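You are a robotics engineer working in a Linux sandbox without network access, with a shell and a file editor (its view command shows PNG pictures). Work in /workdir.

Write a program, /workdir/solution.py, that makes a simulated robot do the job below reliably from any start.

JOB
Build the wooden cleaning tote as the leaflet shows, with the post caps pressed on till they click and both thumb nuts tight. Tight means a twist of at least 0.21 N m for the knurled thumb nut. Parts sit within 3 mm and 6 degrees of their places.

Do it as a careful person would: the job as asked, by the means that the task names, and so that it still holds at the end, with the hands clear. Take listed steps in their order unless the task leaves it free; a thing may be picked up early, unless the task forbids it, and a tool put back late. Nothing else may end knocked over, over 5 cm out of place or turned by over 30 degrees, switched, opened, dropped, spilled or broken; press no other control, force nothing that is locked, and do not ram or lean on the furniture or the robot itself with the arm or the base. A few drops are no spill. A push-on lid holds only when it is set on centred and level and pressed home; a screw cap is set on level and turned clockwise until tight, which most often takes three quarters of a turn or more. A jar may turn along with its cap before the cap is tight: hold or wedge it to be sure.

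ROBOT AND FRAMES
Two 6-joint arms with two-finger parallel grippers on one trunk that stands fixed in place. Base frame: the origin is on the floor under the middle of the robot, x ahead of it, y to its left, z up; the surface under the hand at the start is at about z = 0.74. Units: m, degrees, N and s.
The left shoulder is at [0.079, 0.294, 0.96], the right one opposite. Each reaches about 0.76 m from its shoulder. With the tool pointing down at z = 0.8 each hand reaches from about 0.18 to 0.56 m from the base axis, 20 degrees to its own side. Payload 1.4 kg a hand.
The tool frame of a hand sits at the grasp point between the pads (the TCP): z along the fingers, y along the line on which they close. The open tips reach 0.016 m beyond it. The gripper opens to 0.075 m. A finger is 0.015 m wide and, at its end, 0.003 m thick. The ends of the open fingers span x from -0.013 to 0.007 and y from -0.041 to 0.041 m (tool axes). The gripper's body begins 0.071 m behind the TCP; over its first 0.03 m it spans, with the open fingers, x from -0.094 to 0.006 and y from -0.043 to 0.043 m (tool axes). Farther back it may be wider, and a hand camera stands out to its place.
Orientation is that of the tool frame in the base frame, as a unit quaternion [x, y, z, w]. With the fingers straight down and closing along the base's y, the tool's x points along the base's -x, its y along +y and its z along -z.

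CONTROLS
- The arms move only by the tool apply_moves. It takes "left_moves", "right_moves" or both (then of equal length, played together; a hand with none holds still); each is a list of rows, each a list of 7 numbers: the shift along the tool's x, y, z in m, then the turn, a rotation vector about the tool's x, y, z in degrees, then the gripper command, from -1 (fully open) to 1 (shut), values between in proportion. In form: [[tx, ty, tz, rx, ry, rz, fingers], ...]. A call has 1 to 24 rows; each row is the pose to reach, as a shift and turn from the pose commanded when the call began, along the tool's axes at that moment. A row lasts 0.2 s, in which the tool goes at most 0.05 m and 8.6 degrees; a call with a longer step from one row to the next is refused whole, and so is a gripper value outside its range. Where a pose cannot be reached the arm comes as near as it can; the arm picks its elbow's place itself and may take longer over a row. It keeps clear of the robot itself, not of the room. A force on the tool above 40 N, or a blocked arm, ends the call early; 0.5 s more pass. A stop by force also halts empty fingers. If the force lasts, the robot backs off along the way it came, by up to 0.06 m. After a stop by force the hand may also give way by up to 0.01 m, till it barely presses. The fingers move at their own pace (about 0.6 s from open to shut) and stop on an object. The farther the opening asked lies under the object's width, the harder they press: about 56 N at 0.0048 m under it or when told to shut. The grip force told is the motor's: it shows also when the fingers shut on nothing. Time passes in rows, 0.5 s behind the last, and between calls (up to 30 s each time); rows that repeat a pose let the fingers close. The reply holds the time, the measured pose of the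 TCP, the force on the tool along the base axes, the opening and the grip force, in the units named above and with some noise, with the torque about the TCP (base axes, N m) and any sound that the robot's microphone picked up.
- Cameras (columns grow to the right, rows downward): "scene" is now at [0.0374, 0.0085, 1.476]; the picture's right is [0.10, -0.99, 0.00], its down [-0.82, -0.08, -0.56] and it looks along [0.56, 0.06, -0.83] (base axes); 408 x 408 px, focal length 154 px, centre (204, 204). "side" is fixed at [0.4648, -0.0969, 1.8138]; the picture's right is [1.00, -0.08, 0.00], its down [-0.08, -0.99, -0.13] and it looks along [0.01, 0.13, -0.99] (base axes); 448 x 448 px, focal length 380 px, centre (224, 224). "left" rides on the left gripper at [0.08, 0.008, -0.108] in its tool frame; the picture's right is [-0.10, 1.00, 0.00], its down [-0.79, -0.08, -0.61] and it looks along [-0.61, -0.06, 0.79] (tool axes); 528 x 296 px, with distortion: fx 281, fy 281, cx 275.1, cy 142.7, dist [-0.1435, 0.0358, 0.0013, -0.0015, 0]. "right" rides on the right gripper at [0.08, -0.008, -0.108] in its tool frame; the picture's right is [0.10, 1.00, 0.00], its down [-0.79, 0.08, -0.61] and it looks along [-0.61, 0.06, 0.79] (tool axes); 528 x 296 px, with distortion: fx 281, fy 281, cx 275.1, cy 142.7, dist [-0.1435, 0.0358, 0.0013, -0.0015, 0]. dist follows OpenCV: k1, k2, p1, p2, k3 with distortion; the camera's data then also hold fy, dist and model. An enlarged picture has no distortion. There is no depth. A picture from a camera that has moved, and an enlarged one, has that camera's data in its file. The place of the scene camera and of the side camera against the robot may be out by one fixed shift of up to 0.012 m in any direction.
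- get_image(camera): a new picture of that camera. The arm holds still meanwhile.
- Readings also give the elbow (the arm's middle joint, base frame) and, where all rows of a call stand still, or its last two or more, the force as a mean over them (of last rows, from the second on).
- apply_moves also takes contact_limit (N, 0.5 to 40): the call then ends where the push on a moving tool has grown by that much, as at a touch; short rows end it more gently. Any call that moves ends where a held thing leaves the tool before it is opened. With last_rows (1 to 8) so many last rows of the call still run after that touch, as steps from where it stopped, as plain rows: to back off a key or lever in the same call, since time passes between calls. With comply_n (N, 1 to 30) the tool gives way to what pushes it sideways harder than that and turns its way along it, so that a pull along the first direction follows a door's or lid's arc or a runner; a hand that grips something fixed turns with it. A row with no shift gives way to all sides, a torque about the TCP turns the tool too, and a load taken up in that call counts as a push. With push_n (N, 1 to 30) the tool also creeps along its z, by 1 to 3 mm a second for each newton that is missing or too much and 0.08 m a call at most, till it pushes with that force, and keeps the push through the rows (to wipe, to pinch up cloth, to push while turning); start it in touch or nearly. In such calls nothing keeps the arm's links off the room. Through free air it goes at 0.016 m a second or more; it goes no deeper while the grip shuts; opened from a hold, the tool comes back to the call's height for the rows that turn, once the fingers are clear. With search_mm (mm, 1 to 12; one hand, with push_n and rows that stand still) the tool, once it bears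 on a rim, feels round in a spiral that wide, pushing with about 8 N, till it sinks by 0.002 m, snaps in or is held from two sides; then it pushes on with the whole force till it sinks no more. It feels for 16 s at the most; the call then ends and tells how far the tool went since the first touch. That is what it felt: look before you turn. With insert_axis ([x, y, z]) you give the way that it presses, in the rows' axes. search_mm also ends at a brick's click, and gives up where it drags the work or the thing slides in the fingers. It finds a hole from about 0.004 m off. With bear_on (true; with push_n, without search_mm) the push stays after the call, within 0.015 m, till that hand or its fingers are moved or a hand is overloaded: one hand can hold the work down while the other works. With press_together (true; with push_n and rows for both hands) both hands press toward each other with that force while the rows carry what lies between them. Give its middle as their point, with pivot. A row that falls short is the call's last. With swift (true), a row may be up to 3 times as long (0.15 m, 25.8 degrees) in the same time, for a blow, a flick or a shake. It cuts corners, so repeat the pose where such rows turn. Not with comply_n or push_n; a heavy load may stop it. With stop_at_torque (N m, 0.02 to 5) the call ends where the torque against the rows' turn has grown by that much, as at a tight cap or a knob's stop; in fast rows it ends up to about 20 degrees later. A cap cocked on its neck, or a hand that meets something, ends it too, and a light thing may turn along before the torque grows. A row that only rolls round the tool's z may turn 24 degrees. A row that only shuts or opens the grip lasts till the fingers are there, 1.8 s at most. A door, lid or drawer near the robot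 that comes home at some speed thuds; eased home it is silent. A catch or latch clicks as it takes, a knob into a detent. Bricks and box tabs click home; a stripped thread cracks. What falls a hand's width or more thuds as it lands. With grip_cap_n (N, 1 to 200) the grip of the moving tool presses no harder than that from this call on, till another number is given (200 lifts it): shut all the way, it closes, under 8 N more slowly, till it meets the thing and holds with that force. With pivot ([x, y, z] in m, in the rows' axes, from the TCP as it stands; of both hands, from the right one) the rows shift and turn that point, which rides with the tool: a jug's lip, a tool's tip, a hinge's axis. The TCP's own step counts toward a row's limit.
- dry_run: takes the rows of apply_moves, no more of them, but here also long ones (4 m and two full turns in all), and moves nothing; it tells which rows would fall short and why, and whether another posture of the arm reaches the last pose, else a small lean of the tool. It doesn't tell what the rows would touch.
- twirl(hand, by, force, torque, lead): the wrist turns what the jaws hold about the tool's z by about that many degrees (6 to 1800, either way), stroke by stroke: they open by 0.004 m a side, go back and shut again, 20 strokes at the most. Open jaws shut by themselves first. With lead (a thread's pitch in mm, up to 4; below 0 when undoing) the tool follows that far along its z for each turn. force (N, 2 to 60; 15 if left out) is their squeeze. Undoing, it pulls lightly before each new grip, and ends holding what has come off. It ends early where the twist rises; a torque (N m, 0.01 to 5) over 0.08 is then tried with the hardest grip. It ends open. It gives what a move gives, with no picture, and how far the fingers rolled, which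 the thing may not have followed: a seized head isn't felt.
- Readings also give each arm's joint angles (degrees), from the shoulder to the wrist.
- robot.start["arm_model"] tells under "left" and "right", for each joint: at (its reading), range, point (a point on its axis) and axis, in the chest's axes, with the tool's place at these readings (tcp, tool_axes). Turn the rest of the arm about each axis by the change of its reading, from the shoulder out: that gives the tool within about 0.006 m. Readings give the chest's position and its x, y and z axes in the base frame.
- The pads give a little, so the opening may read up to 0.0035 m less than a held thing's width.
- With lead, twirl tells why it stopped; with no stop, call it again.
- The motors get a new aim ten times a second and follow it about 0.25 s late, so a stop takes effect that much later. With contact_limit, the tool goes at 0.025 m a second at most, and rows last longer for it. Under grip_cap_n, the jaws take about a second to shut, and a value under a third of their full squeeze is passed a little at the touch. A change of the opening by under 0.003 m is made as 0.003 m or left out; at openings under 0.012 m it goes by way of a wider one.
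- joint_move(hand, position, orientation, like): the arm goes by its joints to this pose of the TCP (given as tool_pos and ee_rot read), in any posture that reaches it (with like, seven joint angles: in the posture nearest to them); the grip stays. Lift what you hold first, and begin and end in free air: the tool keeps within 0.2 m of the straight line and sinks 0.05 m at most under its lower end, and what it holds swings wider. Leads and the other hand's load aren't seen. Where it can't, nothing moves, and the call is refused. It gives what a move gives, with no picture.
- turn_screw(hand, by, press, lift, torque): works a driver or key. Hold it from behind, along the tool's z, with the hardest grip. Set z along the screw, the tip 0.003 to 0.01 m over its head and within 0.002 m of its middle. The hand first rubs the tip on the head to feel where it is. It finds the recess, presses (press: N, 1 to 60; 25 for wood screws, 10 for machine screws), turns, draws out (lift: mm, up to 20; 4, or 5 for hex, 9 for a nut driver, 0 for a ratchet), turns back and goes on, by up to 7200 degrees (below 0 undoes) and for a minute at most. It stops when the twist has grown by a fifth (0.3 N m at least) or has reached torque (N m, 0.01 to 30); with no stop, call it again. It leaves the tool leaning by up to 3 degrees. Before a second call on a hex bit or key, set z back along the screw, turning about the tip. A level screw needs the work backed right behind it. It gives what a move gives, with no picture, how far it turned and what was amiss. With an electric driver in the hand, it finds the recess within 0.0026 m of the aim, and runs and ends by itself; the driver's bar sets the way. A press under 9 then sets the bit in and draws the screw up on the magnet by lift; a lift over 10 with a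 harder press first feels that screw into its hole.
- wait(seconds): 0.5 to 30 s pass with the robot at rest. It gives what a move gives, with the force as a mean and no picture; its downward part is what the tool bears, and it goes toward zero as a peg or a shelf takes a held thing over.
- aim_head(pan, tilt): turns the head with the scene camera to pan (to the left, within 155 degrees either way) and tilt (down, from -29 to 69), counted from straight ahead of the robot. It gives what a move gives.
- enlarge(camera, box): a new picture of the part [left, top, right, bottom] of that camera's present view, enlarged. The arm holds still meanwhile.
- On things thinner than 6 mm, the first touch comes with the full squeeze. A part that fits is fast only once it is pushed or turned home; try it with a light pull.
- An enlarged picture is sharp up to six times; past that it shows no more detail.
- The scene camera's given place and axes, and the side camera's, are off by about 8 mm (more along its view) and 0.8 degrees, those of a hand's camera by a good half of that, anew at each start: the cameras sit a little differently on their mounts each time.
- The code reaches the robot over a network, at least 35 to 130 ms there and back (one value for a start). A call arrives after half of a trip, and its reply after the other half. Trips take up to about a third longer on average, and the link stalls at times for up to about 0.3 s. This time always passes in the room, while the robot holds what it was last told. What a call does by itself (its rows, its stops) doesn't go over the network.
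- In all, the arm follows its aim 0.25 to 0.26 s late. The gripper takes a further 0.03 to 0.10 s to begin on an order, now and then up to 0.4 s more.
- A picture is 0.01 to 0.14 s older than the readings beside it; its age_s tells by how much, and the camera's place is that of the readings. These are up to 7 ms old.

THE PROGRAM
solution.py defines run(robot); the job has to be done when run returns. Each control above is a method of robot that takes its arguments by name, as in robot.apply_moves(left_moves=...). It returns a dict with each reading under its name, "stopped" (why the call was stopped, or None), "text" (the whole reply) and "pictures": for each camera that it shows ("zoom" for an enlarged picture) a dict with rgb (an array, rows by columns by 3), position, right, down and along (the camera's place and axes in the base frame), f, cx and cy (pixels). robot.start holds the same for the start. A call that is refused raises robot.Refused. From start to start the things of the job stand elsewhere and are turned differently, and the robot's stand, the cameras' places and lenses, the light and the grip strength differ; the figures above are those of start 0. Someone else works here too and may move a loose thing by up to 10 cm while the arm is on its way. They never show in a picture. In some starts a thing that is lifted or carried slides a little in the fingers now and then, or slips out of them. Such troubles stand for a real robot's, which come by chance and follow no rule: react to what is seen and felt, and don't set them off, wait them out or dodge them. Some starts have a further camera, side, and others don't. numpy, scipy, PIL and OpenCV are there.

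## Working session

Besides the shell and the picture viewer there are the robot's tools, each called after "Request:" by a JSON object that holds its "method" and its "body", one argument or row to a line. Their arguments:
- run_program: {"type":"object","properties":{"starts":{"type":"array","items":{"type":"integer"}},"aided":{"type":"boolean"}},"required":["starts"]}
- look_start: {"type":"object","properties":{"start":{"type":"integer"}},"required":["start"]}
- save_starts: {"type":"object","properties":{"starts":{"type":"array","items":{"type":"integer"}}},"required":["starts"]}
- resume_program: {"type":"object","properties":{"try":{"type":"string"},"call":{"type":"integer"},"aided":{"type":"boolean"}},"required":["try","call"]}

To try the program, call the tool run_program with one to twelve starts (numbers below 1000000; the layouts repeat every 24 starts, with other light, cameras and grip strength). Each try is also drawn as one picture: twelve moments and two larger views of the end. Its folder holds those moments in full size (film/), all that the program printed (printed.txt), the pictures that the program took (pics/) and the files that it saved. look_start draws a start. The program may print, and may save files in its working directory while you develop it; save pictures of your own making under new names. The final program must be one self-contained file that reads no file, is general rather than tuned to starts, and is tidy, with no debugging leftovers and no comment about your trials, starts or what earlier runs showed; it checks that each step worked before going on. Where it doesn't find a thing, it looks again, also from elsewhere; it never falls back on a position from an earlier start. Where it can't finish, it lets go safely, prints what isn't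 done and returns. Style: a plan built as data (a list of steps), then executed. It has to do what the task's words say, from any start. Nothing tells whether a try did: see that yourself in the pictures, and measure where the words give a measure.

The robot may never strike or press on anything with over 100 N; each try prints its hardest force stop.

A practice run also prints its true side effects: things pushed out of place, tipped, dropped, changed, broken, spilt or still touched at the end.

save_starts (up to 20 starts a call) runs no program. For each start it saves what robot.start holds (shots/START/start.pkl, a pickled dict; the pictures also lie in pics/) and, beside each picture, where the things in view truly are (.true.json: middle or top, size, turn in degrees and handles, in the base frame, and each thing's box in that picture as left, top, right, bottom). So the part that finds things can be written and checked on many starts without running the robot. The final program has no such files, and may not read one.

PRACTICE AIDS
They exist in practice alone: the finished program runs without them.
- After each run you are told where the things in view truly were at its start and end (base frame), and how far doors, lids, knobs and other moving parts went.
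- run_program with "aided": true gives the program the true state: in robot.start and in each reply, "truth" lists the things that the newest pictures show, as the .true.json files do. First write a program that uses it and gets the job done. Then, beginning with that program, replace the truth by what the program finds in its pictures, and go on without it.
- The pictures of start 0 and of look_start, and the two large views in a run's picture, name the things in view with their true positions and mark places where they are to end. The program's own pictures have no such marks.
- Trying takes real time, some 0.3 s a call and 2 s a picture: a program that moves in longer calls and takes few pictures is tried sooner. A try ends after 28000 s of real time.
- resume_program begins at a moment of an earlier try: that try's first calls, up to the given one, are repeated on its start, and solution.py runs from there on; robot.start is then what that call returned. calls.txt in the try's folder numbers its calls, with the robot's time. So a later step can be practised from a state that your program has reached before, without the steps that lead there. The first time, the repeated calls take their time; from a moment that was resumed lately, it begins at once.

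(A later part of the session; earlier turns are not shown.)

```bash
cd /workdir && cat src/75_insert.py src/80_plan.py
```

```text
class Insertion:
    """Puts the part that an arm holds into its seat."""

    DOUBT = SEATED

    def __init__(self, job, arm, seat):
        self.job, self.world, self.arm, self.seat = job, job.world, arm, seat
        self.part, self.way = arm.load(), HANDLING[seat.kind]
        self.fixture, self.entry = job.world.fixture(seat), self.way.entry
        self.turn = job.planner.placings(arm, seat, inverse(self.part.T)[None], self.part)[1][0]
        low, high = self.part.shape.bounds()
        self.feet = np.array([(x * (high[0] - high[1]), 0, low[2]) for x in (-1, 1)])
        self.sag = np.eye(4)

    def goal(self, height, offset=np.eye(4)):
        """The tool's pose with the part at a height over its seat."""
        return self.fixture.world() @ self.seat.T @ raised(offset, height) @ self.turn @ inverse(self.part.T)

    def command(self, height, offset=np.eye(4)):
        return self.sag @ self.arm.aim(self.goal(height, offset))

    def points(self):
        return apply(self.part.T, self.feet)

    def height(self):
        return self.arm.miss(self.goal(0), self.points())[:, 2].mean()

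    def sight(self):
        """Measures the part against its fixture in one enlarged picture."""
        world, arm = self.world, self.arm
        picture = arm.look(apply(self.part.world(), self.feet).mean(0), self.part.shape.ball()[1] + 0.03)
        self.job.check_load(arm, picture)
        self.fixture.loosen(resting_spread(self.fixture.T, 0.3, 0.1))
        if not world.track(picture, self.fixture):
            raise Trouble(f"the {self.fixture.kind} cannot be made out")

    def approach(self):
        arm, height = self.arm, self.entry + 0.025
        self.job.use(arm)
        efforts = [arm.space().effort(np.array([self.goal(height, T) for T in way])).sum() for way in self.seat.ways_in]
        offsets = self.seat.ways_in[np.argmin(efforts)]
        arm.travel(self.goal(height, offsets[0]))
        self.fixture.loosen(resting_spread(self.fixture.T, 0.7, 0.5))
        if not self.world.track(arm.look(), self.fixture):
            raise Trouble(f"the {self.fixture.kind} is not where it was")
        self.sight()
        for offset in [*offsets, np.eye(4)]:
            height = max(height - 0.009, self.entry + 8 * MM)
            arm.glide(self.goal(height, offset), GENTLE)
            arm.settle(self.goal(height, offset), self.points(), 1.2 * MM, 3 * MM, 4)

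    def line_up(self):
        """Holds the part just over its opening, and notes how far the command has to lead for that."""
        self.sight()
        self.arm.settle(self.goal(self.entry + 4 * MM), self.points(), 0.6 * MM, 1.5 * MM)
        self.sag = self.arm.command @ inverse(self.arm.aim(self.goal(self.height())))

    def wiggle(self, radius):
        """Offsets that lead round a circle and twist to and fro."""
        angles = np.linspace(0, 2 * np.pi, 12, endpoint=False)
        twist = min(radius / self.part.shape.bounds()[1][0], 3 * DEG)
        return [*(shift(radius * np.cos(angles), radius * np.sin(angles)) @ turn("z", twist * np.sin(2 * angles)))]

    def lower(self, floor, stalls):
        """Lowers the part to a height under a light push: centred till it is in, wiggled wherever it sticks."""
        aimed, stalled = self.height(), 0
        while self.height() > floor + 1.5 * MM and stalled <= stalls:
            before = self.height()
            guided = not stalled and before < self.entry - 4 * MM
            target = min(before - 8 * MM, max(before - 0.017, floor - 5 * MM) if guided else np.inf)
            offsets = self.wiggle((0.4 + 0.8 * stalled) * MM) if stalled else []
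            if before > self.entry - 1.5 * MM:
                self.sag = shift(*-0.8 * self.arm.miss(self.goal(0), self.points()).mean(0)[:2]) @ self.sag
            self.arm.send([self.command(h) for h in np.linspace(aimed, target, 4)[1:]]
                          + [self.command(target, offset) for offset in offsets + [np.eye(4)]])
            aimed, stalled = target, 0 if self.height() < before - 3.5 * MM else stalled + 1
            if offsets:
                self.fixture.loosen(resting_spread(self.fixture.T, 0.8, 0.5))
        return self.height() <= floor + 1.5 * MM

    def lowest(self):
        """How far down the hand takes the part."""
        return 0

    def put_in(self):
        """One attempt from just over the opening; True if the part can be let go."""
        if self.lower(self.entry - 7 * MM, 3):
            self.lower(self.lowest(), 2)
        return self.height() < self.way.release + 3 * MM

    def ease_off(self):
        self.arm.follow([self.command(self.height() - MM)], GENTLE)

    def hand_over(self, height=0.0):
        """From now on the part belongs to its fixture."""
        self.part.seat = self.seat.T
        self.part.attach(self.fixture, self.seat.T @ raised(self.turn, height), self.DOUBT)

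    def holds_fast(self):
        """Tries the part with a light pull."""
        self.ease_off()
        height = self.height()
        self.arm.follow([self.command(height + 0.014)], GENTLE)
        return self.height() < height + 4.5 * MM

    def run(self):
        self.approach()
        for _ in range(2):
            self.line_up()
            if self.put_in():
                return self.finish()
            self.arm.follow([self.command(self.entry + 9 * MM)], GENTLE)
        raise Trouble(f"the {self.seat.kind} does not go in")

    def finish(self):
        self.ease_off()
        self.hand_over()
        self.job.let_go(self.arm, self.way.width + SLACK)
        self.verify()

    def verify(self):
        self.job.check_seat(self.arm, self.part)


class PanelInsertion(Insertion):
    """Where the hand has no room to go along, a panel slides the rest of the way by itself."""

    def lowest(self):
        heights = np.arange(self.way.release, -MM, -2 * MM)
        space = Space(self.world, self.arm.tool, self.way.width + SLACK, but=[self.part])
        room = space.room(backward(self.arm.side, np.array([self.goal(h) for h in heights])))[0]
        return max(heights[room < 8 * MM], default=5 * MM)


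class Shelving(Insertion):
    """Stands a panel in a slot of the rack."""

    DOUBT = spread((3, 1, 0.3), (2, 0.3, 1))

    def __init__(self, job, arm, seat):
        super().__init__(job, arm, seat)
        self.entry = 0.02

    def approach(self):
        self.job.use(self.arm)
        self.arm.travel(self.goal(self.way.lift + 0.01))
        self.sight()
        for height in (0.06, self.entry + 0.012):
            self.arm.glide(self.goal(height), GENTLE)
            self.arm.settle(self.goal(height), self.points(), 1.5 * MM, 3 * MM, 4)

    def put_in(self):
        self.lower(3 * MM, 3)
        return self.height() < 0.013

    def verify(self):
        self.job.inspect(self.arm, self.part)


class CapInsertion(Insertion):
    """A cap is pressed, harder step by step, till it is heard to snap home."""

    def put_in(self):
        arm = self.arm
        arm.snapped = False
        self.lower(1.5 * MM, 1)
        for _ in range(12):
            if arm.snapped or arm.reply[arm.side + "_ft_force"][2] > 22 or self.height() < -4 * MM:
                break
            arm.send([raised(arm.command, -3 * MM)] * 2)
        return arm.snapped or self.holds_fast()

    def verify(self):
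        if not self.arm.snapped:
            self.job.check_seat(self.arm, self.part)
            print(f"The {self.seat.name} holds fast in its seat, though no click was heard.")


class NutInsertion(Insertion):
    """A nut is set on its stud and given a first turn under a light push."""

    def __init__(self, job, arm, seat):
        super().__init__(job, arm, seat)
        stroke = job.planner.stroke(arm, seat, inverse(self.part.T))
        if len(stroke) < SHORTEST_STROKE:
            raise Trouble("the wrist has no room to turn the nut")
        self.turn, self.stroke = stroke[0], inverse(stroke[0]) @ stroke

    def put_in(self):
        """Where the arm's reach ends midway, the nut may have caught its thread and is not lifted."""
        self.lower(self.entry - 2.7 * MM, 2)
        height, first = self.height(), self.turn
        with suppress(OutOfReach):
            self.arm.send([self.command(height - 6 * MM, T) for T in self.stroke])
            self.turn = self.stroke[-1] @ first
            if self.height() > self.entry - 1.2 * MM and not self.holds_fast():
                self.turn = first
                self.arm.send([self.command(height + 0.01, T) for T in self.stroke[::-1]])
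                return False
        self.turn = turn("z", heading(inverse(self.fixture.world() @ self.seat.T) @ self.part.world()))
        return True

    def finish(self):
        with suppress(OutOfReach):
            self.ease_off()
        self.hand_over(self.height())
        self.arm.grip(self.way.opening)


class Tightening:
    """Runs a started nut down its stud by strokes of the wrist, till it takes the twist."""

    PITCH, STOP, PROOF = 1.25 * MM, 0.3, 0.42

    def __init__(self, job, seat):
        self.job, self.world, self.seat, self.way = job, job.world, seat, HANDLING["nut"]
        self.nut = self.world.occupant(seat)
        options = [(arm, T, job.planner.stroke(arm, seat, T)) for arm in job.arms
                   for T in raised(self.way.holds[:2], 2 * MM)]
        self.arm, self.hold, self.stroke = max(
            options, key=lambda option: len(option[2]) - 6 * option[0].parked - 16 * tilt_cost(option[1][None])[0])
        if len(self.stroke) < SHORTEST_STROKE:
            raise Trouble("the wrist has no room to turn the nut")
        self.sag = np.eye(4)

    def height(self):
        return self.nut.T[2, 3] - self.seat.T[2, 3]

    def goal(self, offset, lift=0.0):
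        return self.world.base.world() @ self.seat.T @ raised(offset, self.height() + lift) @ self.hold

    def commands(self, offsets, lift):
        return [self.sag @ self.arm.aim(self.goal(T, lift)) for T in offsets]

    def angle(self):
        """How far the hand has come in its stroke."""
        return (0.3 - heading(self.arm.tool.world() @ inverse(self.goal(self.stroke[0])))) % (2 * np.pi) - 0.3

    def sight(self):
        world, picture = self.world, self.arm.look(self.nut.world()[:3, 3], 0.05)
        world.base.loosen(resting_spread(world.base.T, 1, 1))
        self.nut.loosen(spread((0, 0, 0.5), 0))
        seen = world.observe(picture, self.nut)
        if not world.track(picture, world.base):
            raise Trouble("the base cannot be made out")
        if not (seen or world.observe(picture, self.nut, slacks=[spread((0, 0, 3), 0)])):
            self.arm.rise(HOVER)
            self.job.check_seat(self.arm, self.nut, self.way.entry)
            raise Trouble("the nut is hard to make out")

    def approach(self):
        arm = self.arm
        self.job.use(arm)
        arm.opening = self.way.opening
        if norm(arm.miss(self.goal(self.stroke[0]), PAD)).max() < 0.02:
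            arm.rise(0.025)
        arm.travel(self.goal(self.stroke[0], 0.026))
        self.world.track(arm.look(), self.world.base)
        self.sight()
        arm.settle(self.goal(self.stroke[0], 0.022), PAD, 2 * MM, 4 * MM)
        arm.glide(self.goal(self.stroke[0], MM), GENTLE)

    def prove(self):
        """Turns on by small steps; True once the nut is felt to bear plainly more than the twist that is asked."""
        first = self.angle()
        for angle in np.arange(first, min(first + 60 * DEG, (len(self.stroke) - 1) * STROKE_STEP), 1.5 * DEG):
            self.arm.send(self.commands([self.stroke[0] @ turn("z", -angle - 1.5 * DEG)] * 3, -3 * MM))
            if self.arm.twist() > self.PROOF:
                print(f"The {self.seat.name} bears {self.arm.twist():.2f} N m.")
                return True
        return False

    def turn_once(self):
        """Grips the nut, turns it as far as the wrist goes and comes back open; True if it is tight."""
        arm, start = self.arm, self.goal(self.stroke[0])
        arm.settle(start, PAD, MM, 1.5 * MM, 3)
        self.sag = arm.command @ inverse(arm.aim(start))
        arm.grip(0)
        if not arm.holds(self.way.width):
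            raise Trouble("the nut is not in the fingers")
        tight = arm.send(self.commands(self.stroke, -3 * MM), self.STOP) and self.height() < 5 * MM and self.prove()
        reached = self.stroke[0] @ turn("z", -self.angle())
        arm.send(self.commands([reached], 0))
        arm.grip(self.way.opening)
        if not tight:
            arm.send(self.commands(self.stroke[max(0, int(self.angle() / STROKE_STEP))::-1], MM))
        return tight

    def run(self):
        self.approach()
        heights, patience = [self.height()], int(3 * 2 * np.pi / (len(self.stroke) * STROKE_STEP))
        while not self.turn_once():
            self.sight()
            heights.append(self.height())
            if len(heights) > patience and heights[-patience - 1] - heights[-1] < 0.8 * self.PITCH:
                raise Trouble("the nut does not run down its stud")
        self.arm.rise(HOVER)


INSERTIONS = {"panel": PanelInsertion, "cap": CapInsertion, "nut": NutInsertion}


# -------------------------------------------------------------------- plan

def place(x, y, z, yaw=0):
    return shift(x * MM, y * MM, z * MM) @ turn("z", yaw * DEG)


BETWEEN_PILLARS = [[place(0, y, 0, yaw), place(0, 0, 0, yaw)] for y in (-45, 45) for yaw in (-25, 25)]
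BESIDE_STUDS = [[place(0, y, 0)] for y in (-45, 45)]
POSTS = [Seat(f"corner post {k + 1}", "post", None, place(x, y, 50)) for k, (x, y) in enumerate(CORNERS)]
DIVIDER = Seat("yellow divider", "panel", "yellow", place(0, 0, 52, 90), BETWEEN_PILLARS)
SIDE_PANELS = [Seat(f"white side panel {k + 1}", "panel", "white", place(x / 2, y, 52),
                    [[place(x / 8, 0, 4), place(0, 0, 10)]]) for k, (x, y) in enumerate(CORNERS)]
END_PANELS = [Seat(f"blue end panel {k + 1}", "panel", "blue", place(x, 0, 52, 90)) for k, x in enumerate((110, -110))]
CAPS = [Seat(f"post cap {k + 1}", "cap", None, place(x, y, 101)) for k, (x, y) in enumerate(CORNERS)]
BAR = Seat("handle bar", "bar", None, place(0, 0, 172, 90), BESIDE_STUDS)
NUTS = [Seat(f"thumb nut {k + 1}", "nut", None, place(x, y, 188)) for k, (x, y) in enumerate(MIDDLES)]
SEATS = [*POSTS, DIVIDER, *SIDE_PANELS, *END_PANELS, *CAPS, BAR, *NUTS]

Step = namedtuple("Step", "name skill arguments")
PLAN = [
    Step("survey the table", Job.survey, ()),
    Step("calibrate the arms", Job.calibrate, ()),
    Step("look for hidden parts", Job.look_around, ()),
    Step("draw the rack within reach", Job.draw_rack_near, ()),
    Step("set the base within reach", Job.bring_base, (SEATS,)),
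    *[Step("put in the " + seat.name, Job.install, (seat,)) for seat in POSTS],
    Step("lay out the parts that the tote would hem in", Job.lay_out, (SEATS,)),
    *[Step("put in the " + seat.name, Job.install, (seat,)) for seat in [DIVIDER, *SIDE_PANELS, *END_PANELS]],
    *[Step("press on the " + seat.name, Job.install, (seat,)) for seat in CAPS],
    Step("lay on the " + BAR.name, Job.install, (BAR,)),
    *[Step("screw on the " + seat.name, Job.tighten, (seat,)) for seat in NUTS],
    Step("put the rack back", Job.put_rack_back, ()),
    Step("take the hands clear", Job.use, (None,)),
]
RETREAT = [
    Step("lift the hands", Job.back_off, ()),
    Step("put away the held part", Job.empty_hand, ()),
    Step("set down the held part", Job.empty_hand, (None, False)),
    Step("open the hands", Job.open_hands, ()),
    Step("take the hands clear", Job.use, (None,)),
]
ATTEMPTS = 12


def attempt(job, step, attempts):
    """Tries a step until it has worked, recovering from each trouble; a second stop by force ends it."""
    troubles = []
    while len(troubles) < attempts and sum(isinstance(trouble, Blocked) for trouble in troubles) < 2:
        try:
            if troubles and not isinstance(troubles[-1], Misjudged):
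                job.recover()
            step.skill(job, *step.arguments)
            return True
        except Exception as trouble:
            print(f"{step.name}: {trouble}")
            troubles.append(trouble)
    return False


def run(robot):
    job = Job(robot)
    for index, step in enumerate(PLAN):
        if not attempt(job, step, ATTEMPTS):
            for way_out in RETREAT:
                attempt(job, way_out, 2)
            print("Not done:", "; ".join(step.name for step in PLAN[index:]))
            return
    print("The tote is built.")
```

```bash
cd /workdir && cat src/38_world.py src/40_space.py
```

```text
# ------------------------------------------------------------------- world

# A way to rest on the table: the pose, and the turn about the vertical after which it looks the same.
Rest = namedtuple("Rest", "T period")
Kind = namedtuple("Kind", "shape count colours rests")
ON_SIDE = turn("x", 90 * DEG)


def round_rests(height):
    """A cap or a nut upright, on its rim and upside down."""
    return [Rest(shift(z=z * MM) @ turn("y", angle * DEG), period)
            for z, angle, period in ((height, 0, 0), (14, 90, 2 * np.pi), (height, 180, 0))]


KINDS = {
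    "base": Kind(base_shape(), 1, ["wood"], [Rest(np.eye(4), np.pi)]),
    "leaflet": Kind(leaflet_shape(), 1, ["white"], [Rest(turn("y", 28 * DEG), 2 * np.pi)]),
    "rack": Kind(rack_shape(), 1, ["blue", "yellow", "brown"], [Rest(np.eye(4), np.pi)]),
    "bar": Kind(bar_shape(), 1, ["brown"], [Rest(shift(z=7 * MM), np.pi), Rest(shift(z=13 * MM) @ ON_SIDE, np.pi)]),
    "post": Kind(post_shape(), 4, ["wood"],
                 [Rest(shift(z=40 * MM), np.pi / 2), Rest(shift(z=12 * MM) @ ON_SIDE, np.pi)]),
    "nut": Kind(nut_shape(), 2, ["yellow"], round_rests(7.5)),
    "cap": Kind(cap_shape(), 4, ["brown"], round_rests(11)),
    "panel": Kind(panel_shape(), 7, ["white", "blue", "yellow"],
                  [Rest(shift(z=37 * MM), np.pi), Rest(shift(z=2 * MM) @ ON_SIDE, np.pi)]),
}
# A place for a part in the frame of a fixture; ways_in are alternative lists of offsets that lead to above it.
Seat = namedtuple("Seat", "name kind colour T ways_in fixture", defaults=([[np.eye(4)]], "base"))
SLOTS = [Seat("slot", "panel", None, shift(0, y * MM, 43 * MM), fixture="rack") for y in RACK_SLOTS]
IN_SLOT = spread((10, 1, 0.5), (3, 0.5, 1.5))
# Shares of a shape's edges that a picture has to show; many of the rack's lie in shadow.
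RACK_SCORE, GOOD_SCORE, NEW_SCORE, SURE_SCORE = 0.35, 0.42, 0.58, 0.72


def resting_spread(T, mm, deg):
    """The covariance of a thing that may slide and turn on the table, in its own axes."""
    axes = adjoint(pose(rot=T[:3, :3].T))
    return axes @ spread((mm, mm, 0.2), (0.2, 0.2, deg)) @ axes.T


def nearest_rest(kind, T):
    return max(KINDS[kind].rests, key=lambda rest: rest.T[2, :3] @ T[2, :3])


def footprint(thing):
    return apply(thing.world(), thing.shape.corners())[:, :2]


class Thing(Frame):
    """A part or a fixture.  Its parent is the table, the rack, the base or a tool; None while it is lost."""

    def __init__(self, belief, kind, shape):
        super().__init__(belief, None, np.eye(4), spread(0, 0))
        self.kind, self.shape = kind, shape
        self.colour, self.seat = None, None
        self.rest = KINDS[kind].rests[0] if kind in KINDS else None

    def known(self):
        return self.parent is not None and (not isinstance(self.parent, Thing) or self.parent.known())


class World:
    """What stands where, and the means to find that out from pictures."""

    def __init__(self):
        self.belief = Belief()
        self.floor = Frame(self.belief, None, np.eye(4), spread(0, 0))
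        self.table = Frame(self.belief, self.floor, shift(z=TABLE_Z), spread((0, 0, 3), 0))
        self.things = [Thing(self.belief, name, kind.shape) for name, kind in KINDS.items() for _ in range(kind.count)]
        self.stand = Thing(self.belief, "stand", STAND)
        self.stand.parent = self.floor
        self.things.append(self.stand)
        self.base, self.rack = self.all("base")[0], self.all("rack")[0]
        self.head = self.table_edges = None
        self.vacated = []
        for panel, slot in zip(self.all("panel"), SLOTS):
            panel.seat = slot.T
            panel.attach(self.rack, panel.seat, spread((2, 0.7, 0.3), (1.5, 0.3, 1)))

    def all(self, kind):
        return [thing for thing in self.things if thing.kind == kind]

    def children(self, parent):
        return [thing for thing in self.things if thing.parent is parent]

    def fixture(self, seat):
        return self.all(seat.fixture)[0]

    def occupant(self, seat):
        return next((part for part in self.children(self.fixture(seat)) if part.seat is seat.T), None)

    def seated(self, thing):
        """The parts that sit in a thing at a known height, as a nut on its thread does not."""
        return [part for part in self.children(thing) if part.kind != "nut"]

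    def whole(self, thing):
        """The shape of a thing together with the parts that sit in it."""
        shape = Shape(thing.shape.core / MM)
        for part, T in [(thing, np.eye(4))] + [(part, part.seat) for part in self.seated(thing)]:
            shape.include(part.shape, T)
        return shape

    def screens(self, picture, but=()):
        back = inverse(picture.camera.world())
        return [(t.shape, back @ t.world()) for t in self.things if t.known() and t not in but]

    def set_down(self, thing, T, mm, deg):
        """Notes that a thing rests on the table, in the pose nearest to T in which it can."""
        thing.rest = rest = nearest_rest(thing.kind, T)
        T = planar(T @ inverse(rest.T)) @ rest.T
        thing.attach(self.table, T, resting_spread(T, mm, deg if rest.period else 0.1))

    def squared(self, thing):
        """The pose in which to grip a thing.

        A panel that leans outwards jams in its slot and lifts the rack; so it is gripped leaning a little inwards.
        """
        if thing.parent is not self.rack:
            return thing.world()
        slot, lean = thing.seat[1, 3], turn("x", np.sign(thing.seat[1, 3]) * 1.2 * DEG)
        return (self.rack.world() @ shift(thing.T[0, 3], slot, 0.016) @ lean @ shift(z=thing.T[2, 3] - 0.016)
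                @ turn("z", heading(thing.T) - wrap(heading(thing.T), np.pi)))

    def unseat(self, part):
        """Notes that a part is loose where it is."""
        part.attach(self.table, inverse(self.table.world()) @ part.world(), spread((1.5, 1.5, 2.5), 2))

    def fit(self, picture, thing, whole=False, slack=0):
        T, cov, _ = self.belief.relative(thing, picture.camera)
        shape, own = (self.whole(thing), self.seated(thing)) if whole else (thing.shape, [])
        return Fit(picture, shape, T, cov + slack, self.screens(picture, [thing, *own]))

    def judge(self, fit, match, thing):
        """Whether a match is the thing: it has room and, but for a glare, its colour; a held panel has not climbed."""
        colours = KINDS[thing.kind].colours
        if isinstance(thing.parent, Tool):
            likely = thing.kind != "panel" or (inverse(fit.T) @ match.T)[2, 3] < 4.5 * MM
        else:
            coloured = match.score > SURE_SCORE or fit.colour(match.T, colours) in colours + [None]
            likely = bool(self.children(thing)) or (coloured and fit.room(match.T, self.base.shape) > 0)
        return match.score > (RACK_SCORE if thing is self.rack else GOOD_SCORE) and match.evidence > 12 and likely

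    def observe(self, picture, thing, whole=False, slacks=()):
        """Corrects a thing from a picture: True if it is there, False if not, None if its place is hidden.

        While the fit is poor, it is tried with each of the slacks added to the thing's covariance.
        """
        best = None
        for slack in (0, *slacks):
            fit = self.fit(picture, thing, whole, slack)
            if fit.visible(fit.T, 100)[2] < 60:
                return None
            match = fit.best()
            if match and self.judge(fit, match, thing) and fit.plausible(match):
                if best is None or match.evidence > 1.12 * best.evidence:
                    best, needed = match, slack
            if best and best.score > (0.85 if isinstance(thing.parent, Tool) else SURE_SCORE):
                break
        if best:
            thing.loosen(needed)
            self.belief.update(thing, picture.camera, best)
            loose_panel = thing.kind == "panel" and thing.parent in (self.table, self.rack)
            if loose_panel and (best.score > NEW_SCORE or thing.colour is None):
                thing.colour = fit.colour(best.T, KINDS["panel"].colours) or thing.colour
        return best is not None

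    def track(self, picture, thing):
        """Observes a thing on the table, allowing for a nudge; it counts as lost if its place is plainly empty."""
        length = np.ptp(footprint(thing), axis=0).max() / MM
        slacks = [resting_spread(thing.T, mm, 8 if thing.rest.period else 0) for mm in (7, max(7, length / 5))]
        seen = self.observe(picture, thing, True, slacks)
        if seen is False:
            if self.fit(picture, thing, True).share() < 0.5:
                return None
            self.forget(thing)
        return seen

    def turned_over(self, picture, part):
        """Notes and tells whether a loose cap or nut fits a picture plainly better the other way round."""
        fit, over = self.fit(picture, part, slack=spread((1.5, 1.5, 4), 1)), turn("x", np.pi)
        matches = [Fit(picture, part.shape, fit.T @ T, fit.cov, fit.others).best() for T in (np.eye(4), over)]
        if not all(matches) or matches[1].score < NEW_SCORE or matches[1].evidence < 1.08 * matches[0].evidence:
            return False
        self.set_down(part, picture.camera.world() @ matches[1].T, 3, 5)
        return True

    def forget(self, thing):
        self.vacated.append((thing.kind, thing.world()[:2, 3]))
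        thing.parent = None

    def missing(self):
        return [thing for thing in self.things if thing.parent is None and thing.kind != "leaflet"]

    def seeds(self, picture, kind, height, cell):
        """Places on the table where the picture has the colours of a kind and no known thing explains them."""
        patches = cv2.connectedComponents(picture.painted(KINDS[kind].colours))[1][::3, ::3]
        u, patches = np.argwhere(patches)[:, ::-1] * 3.0, patches[patches > 0]
        if not len(u):
            return []
        camera, rays = inverse(self.table.world()) @ picture.camera.world(), picture.rays(u)
        fall = np.minimum(rays @ camera[2, :3], -1e-3)[:, None]
        places, below = (apply(camera, rays * (z - camera[2, 3]) / fall)[:, :2] for z in (height, 0))
        on_top = np.bincount(patches, self.on_table(below)) > 0.3 * np.bincount(patches)
        ok = self.on_table(places, -0.015) & on_top[patches]
        ok &= picture.shows(rays * -camera[2, 3] / fall, self.screens(picture), 2 * MM)
        _, index, counts = np.unique(np.floor(places[ok] / cell), axis=0, return_inverse=True, return_counts=True)
        area = (3 * camera[2, 3] / picture.f) ** 2
        return [places[ok][index.ravel() == k].mean(0) for k in np.argsort(-counts)[:40]
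                if counts[k] * area > 0.15 * min(cell, 0.04) ** 2]

    def believable(self, fit, match, thing):
        """Whether a match may be a lost thing; where one was missed before, it has to be a plain one."""
        place = (fit.picture.camera.world() @ match.T)[:2, 3]
        doubt = any(kind == thing.kind and norm(place - old) < 0.04 for kind, old in self.vacated)
        colours = HUES if self.children(thing) else KINDS[thing.kind].colours
        plain = not len(thing.shape.core) or (fit.room(match.T) > 4 * MM and fit.colour(match.T, colours) in colours)
        return (match.score > (SURE_SCORE if doubt and not self.children(thing) else NEW_SCORE)
                and plain and self.on_table(place, -0.02) and self.judge(fit, match, thing))

    def find(self, picture, thing, rest):
        """Searches a whole picture for a lost thing that rests on the table in a given way."""
        size = thing.shape.ball()[1]
        cell, step = np.clip(size / 2.2, 0.016, 0.05), 15 * DEG if size > 0.06 else 30 * DEG
        period, before = 100 * DEG if thing.kind == "leaflet" else rest.period or step, thing.T
        yaws = heading(before) + np.arange(-period / 2, period / 2, step)
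        shape, screens, tried = self.whole(thing), self.screens(picture), []
        for seed, yaw in itertools.product(self.seeds(picture, thing.kind, rest.T[2, 3], cell), yaws):
            self.set_down(thing, shift(*seed) @ turn("z", yaw) @ rest.T, 0.6 * cell / MM, 0.4 * step / DEG)
            fit = Fit(picture, shape, *self.belief.relative(thing, picture.camera)[:2], screens)
            twists, score = fit.search(150)
            tried += [(score, fit, twist, fit.T @ from_twist(twist)) for twist in twists[:1]]
        found, done = [], np.zeros((0, 8, 3))
        for _, fit, twist, T in sorted(tried, key=lambda t: -t[0]):
            corners = apply(T, shape.corners())
            if len(done) < 16 and (norm(done - corners).max(1) > 4 * MM).all():
                done, match = np.vstack([done, [corners]]), fit.best([twist])
                found += [match] if match and self.believable(fit, match, thing) else []
        thing.parent, thing.T = None, before
        if found:
            match = max(found, key=lambda match: match.evidence * match.score)
            self.set_down(thing, picture.camera.world() @ match.T, 30, 10)
            self.belief.update(thing, picture.camera, match)
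            self.track(picture, thing)
        return bool(found)

    def find_shelved(self, picture, panel):
        """Looks for a lost panel in the free slots of the rack."""
        for slot in [slot for slot in SLOTS if not self.occupant(slot)]:
            panel.seat = slot.T
            panel.attach(self.rack, slot.T, IN_SLOT)
            match = self.fit(picture, panel).best()
            if match and match.score > NEW_SCORE and self.observe(picture, panel):
                return
        panel.parent = None

    def find_lost(self, picture):
        for way, (name, kind) in itertools.product(range(3), KINDS.items()):
            for thing in self.all(name) if way < len(kind.rests) else ():
                if thing.parent is None and not self.find(picture, thing, kind.rests[way]):
                    break
        for thing in self.missing():
            if thing.kind == "panel" and self.rack.known():
                self.find_shelved(picture, thing)

    def map_table(self, picture):
        """Notes the outline of the grey table top."""
        grid = np.stack(np.meshgrid(np.arange(0.25, 0.6, 2 * MM), np.arange(-0.7, 0.7, 2 * MM), TABLE_Z), -1)[:, :, 0]
        u = picture.project(apply(inverse(picture.camera.world()), grid))
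        light, hues = sample(picture.rgb, u).mean(2), sample(picture.hues(), u)
        grey = (np.abs(hues) < (0.13, 0.06)).all(2) & (u > 0).all(2) & (u < picture.size).all(2)
        grey &= light > 0.6 * np.median(light[grey])
        grey = cv2.morphologyEx(np.uint8(grey), cv2.MORPH_OPEN, np.ones((9, 9)))
        # Things may part the top into patches; those that come near the middle belong to it.
        patches = cv2.connectedComponents(grey)[1]
        sizes = np.bincount(patches[grey > 0])
        own = [k for k in np.unique(patches[(grey > 0) & (np.abs(grid[..., 1]) < 0.42)]) if sizes[k] > 300]
        self.table_edges = ConvexHull(grid[np.isin(patches, own)][:, :2]).equations

    def find_stand(self, picture):
        """Places the stand by the nearest long edge, so that the gap to the parts beside it is rightly known."""
        fit = self.fit(picture, self.stand)
        for plainest, nearer in itertools.product(fit.search()[0][:1], np.arange(24, -1, -1) * MM):
            match = fit.refine(plainest - np.r_[nearer, np.zeros(5)], (1.5, 1, 1))
            if match and match.score > NEW_SCORE:
                self.stand.loosen(spread((30, 0, 0), 0))
                return self.belief.update(self.stand, picture.camera, match)

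    def on_table(self, places, margin=0.0):
        """Whether places (x, y) lie over the table; for its nearest and farthest strip, the next seen part decides."""
        x, y = places[..., 0], places[..., 1]
        seen = np.stack([np.clip(x, 0.26 + max(margin, 0), 0.56), y, np.ones_like(y)], -1)
        return ((seen @ self.table_edges.T).max(-1) < -margin) & (x > 0.15) & (x < 0.8)


def stitch(tiles):
    """One picture out of enlarged parts of the same view."""
    f = tiles[0]["f"]
    spans = np.array([[(-t["cx"], -t["cy"]), np.subtract(t["rgb"].shape[1::-1], (t["cx"], t["cy"]))] for t in tiles])
    spans = spans * f / np.array([t["f"] for t in tiles])[:, None, None]
    corner, size = spans[:, 0].min(0), tuple((spans[:, 1].max(0) - spans[:, 0].min(0)).astype(int))
    total, weight = np.zeros((*size[::-1], 3), np.float32), np.full((*size[::-1], 1), 1e-6, np.float32)
    for tile, span in zip(tiles, spans):
        scale = f / tile["f"]
        warp = np.c_[np.eye(2) * scale, span[0] - corner + (scale - 1) / 2]
        share = np.outer(*(np.bartlett(n) + 1e-3 for n in tile["rgb"].shape[:2])).astype(np.float32)
        share = cv2.warpAffine(share, warp, size)[..., None]
        total += share * cv2.warpAffine(tile["rgb"], warp, size, flags=cv2.INTER_CUBIC, borderMode=cv2.BORDER_REPLICATE)
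        weight += share
    return {**tiles[0], "rgb": total / weight, "cx": -corner[0], "cy": -corner[1]}


# -------------------------------------------------------------- free space

def balls(radius, *points):
    return np.array([(*p, radius) for p in points], float)


FINGER_BALLS = np.vstack([
    balls(1.5, (5.5, 1.5, 14.5), (-2, 1.5, 13.5), (-8, 1.5, 7.5), (-14, 1.5, 1)),
    balls(2.5, (4.5, 2.5, 6), (-3, 2.5, 3)),
    balls(3.5, (3.5, 3.5, -3), (-7, 3.5, -5), (-18, 3.5, -7)),
    balls(5, (2, 5, -15), (-11, 5, -16), (-25, 5, -17)),
    balls(8, (0, 8, -30), (-17, 8, -30), (-34, 8, -30)),
    balls(11, (0, 11, -47), (-22, 11, -47), (-46, 11, -47), (8, 11, -60), (-18, 11, -66), (-42, 11, -66),
          (-66, 11, -72), (-86, 11, -74))])
HAND_BALLS = np.vstack([
    balls(15, *itertools.product((-81, -56, -32, -7), (-30, 0, 30), (-86,))),
    balls(40, (-44, 0, -125), (-44, 0, -166)),
    balls(10, (12, 0, -124), (30, 0, -124), (48, 0, -123), (66, 0, -123))])
WRIST_BALLS = balls(38, (-45, 0, 74)) * MM
FOREARM_BALLS = balls(45, (0, 0, 0), (-60, 0, 70), (-60, 0, 130), (-60, 0, 190), (-60, 0, 245)) * MM


def hand_balls(side, gaps):
    """The hand and its camera, with the fingers at one gap or at several."""
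    fingers = [np.c_[points, FINGER_BALLS[:, 3]] for gap in np.ravel(gaps)
               for points in finger_points(FINGER_BALLS[:, :3], gap)]
    return np.vstack([*fingers, HAND_BALLS, balls(21, (88, 8 * SIDES[side], -119))]) * MM


def cramped(room, wanted):
    """A cost for having less room than wanted; infinite where there is next to none."""
    return np.where(room > wanted / 10, 3 * np.maximum(1 - room / wanted, 0) ** 2, np.inf)


def filling(shape, T):
    """Balls that fill the box around a small part at pose T."""
    low, high = shape.bounds()
    radius = (high - low).min() / 2
    axes = [np.linspace(a + radius, b - radius, 1 + round((b - a - 2 * radius) / 0.016)) for a, b in zip(low, high)]
    centres = apply(T, np.array(list(itertools.product(*axes))))
    return np.c_[centres, np.full(len(centres), radius * 1.1)]


class Space:
    """The room that an arm has with a given opening and load, among the known things but those named."""

    FAR, CEILING = 0.04, 0.5

    def __init__(self, world, tool, gap, load=None, but=()):
        self.tool, self.side, self.table_z = tool, tool.side, world.table.world()[2, 3]
        self.obstacles = [(thing.shape, thing.world()) for thing in world.things
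                          if thing.known() and thing is not load and thing not in but]
        if not world.base.known():
            self.obstacles.append((UNSEEN, np.eye(4)))
        carried = filling(load.shape, load.T) if load else np.zeros((0, 4))
        self.parts = ((6, np.vstack([carried, hand_balls(self.side, gap)])), (3, WRIST_BALLS), (2, FOREARM_BALLS))
        self.radii = np.concatenate([part[:, 3] for _, part in self.parts])
        self.may_touch = (self.radii < 4 * MM) | (np.arange(len(self.radii)) < len(carried))

    def centres(self, q):
        frames = chain(self.side, q)
        return np.concatenate([apply(frames[k], part[:, :3]) for k, part in self.parts], -2)

    def room(self, q):
        """For each posture the least distance to anything (negative out of reach) and the height over the table."""
        read = self.tool.as_read(q)
        ok = ((read > JOINT_LOW - 8 * DEG) & (read < JOINT_HIGH + 2 * DEG)).all(-1)
        room, height = np.full(ok.shape, -1.0), np.zeros(ok.shape)
        centres = self.centres(q[ok])
        radii = np.broadcast_to(self.radii, centres.shape[:2])
        heights = centres[..., 2] - radii - self.table_z
        gaps = np.where(self.may_touch & (heights > 0), self.FAR, np.minimum(heights, self.FAR))
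        body = (BODY, np.eye(4), self.centres(read[ok]))
        for shape, T, points in [(*thing, centres) for thing in self.obstacles] + [body]:
            corners = apply(T, shape.corners())
            near = heights + self.table_z < corners[:, 2].max() + self.FAR
            near[near] = (np.abs(points[near] - corners.mean(0)) - radii[near][:, None]
                          < np.ptp(corners, axis=0) / 2 + self.FAR).all(1)
            if near.any():
                gaps[near] = np.minimum(gaps[near], shape.distance(apply(inverse(T), points[near])) - radii[near])
        room[ok], height[ok] = gaps.min(1), heights.min(1)
        return room, height

    def hides(self, point, eyes):
        """From which of the eyes a point cannot well be seen."""
        return np.any([shape.hides(apply(inverse(T), eyes), apply(inverse(T), point), 3 * MM)
                       for shape, T in self.obstacles
                       if norm(apply(T, shape.ball()[0]) - point) < shape.ball()[1] + 0.15], 0)

    def reach(self, T, heights=(0,)):
        """The strain of holding the tool at poses T, each raised by each of the heights."""
        return np.max([strain(self.tool.as_read(backward(self.side, raised(T, h)))) for h in heights], 0)

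    def effort(self, T, heights=(0,), wanted=0.015):
        """The same, plus the cost of being cramped."""
        cost = self.reach(T, heights)
        ok = np.isfinite(cost)
        if ok.any():
            room = self.room(backward(self.side, np.array([raised(T[ok], h) for h in heights])))[0].min(0)
            cost[ok] += cramped(room, wanted)
        return cost

    def route(self, start, goal, wanted=0.03):
        """Four postures from start to goal; the way between them keeps the wanted distance wherever it can."""
        ends = np.array([start, goal])
        (end_room, end_height), end_places = self.room(ends), forward(self.side, ends)[:, :3, 3]
        least = min(wanted / 2.5, end_room.min() - 1.5 * MM)

        def costs(routes):
            t = np.linspace(0, 1, count)[:, None]
            q = routes[:, :-1, None] * (1 - t) + routes[:, 1:, None] * t
            places = forward(self.side, q)[..., :3, 3]
            steps = norm(np.diff(places, axis=2)) + 0.05 * norm(np.diff(q, axis=2))
            room, height = (value[..., 1:] for value in self.room(q))
            needed = (end_room - 3 * MM + 0.2 * norm(places[..., 1:, None, :] - end_places)).min(-1)
            lack = np.maximum(np.minimum(needed, 0.9 * wanted) - room, 0).max((1, 2))
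            burden = 30 * np.maximum(1 - room / wanted, 0) ** 2 + 10 * np.maximum(1 - height / 0.11, 0) ** 2
            burden = (steps * burden).sum((1, 2))
            too_high = places[..., 1:, 2] > max(self.table_z + self.CEILING, end_places[:, 2].max() + MM)
            blocked = ((room < least) | too_high | (height < min(0, end_height.min() - MM))).any((1, 2))
            return np.c_[steps.sum((1, 2)) + burden + 300 * lack + 1000 * blocked, burden, lack]

        best = start + np.outer(np.linspace(0, 1, 4), goal - start)
        count = int(np.clip(norm(goal - start) / (5 * DEG), 8, 22))
        lowest, burden, lack = costs(best[None])[0]
        for k, scale in enumerate((1, 0.6, 0.3, 0.6) * 6):
            if lowest < 1000 and lack < k * 0.3 * MM + 1e-6 and (burden < 0.15 or k >= 4):
                break
            routes = np.repeat(best[None], 16, 0)
            routes[:, 1:3] += RANDOM.normal((0, -6, -4, 0, 0, 0), (12, 12, 12, 12, 4, 12), (16, 2, 6)) * DEG * scale
            routes[:, 1:3] = np.clip(routes[:, 1:3], JOINT_LOW + JOINT_SPARE, JOINT_HIGH - JOINT_SPARE)
            found = costs(routes)
            if found[:, 0].min() < lowest:
                best, (lowest, burden, lack) = routes[found[:, 0].argmin()], found[found[:, 0].argmin()]
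        if lowest >= 1000:
            raise Trouble("there is no free way for the arm")
        return best
```

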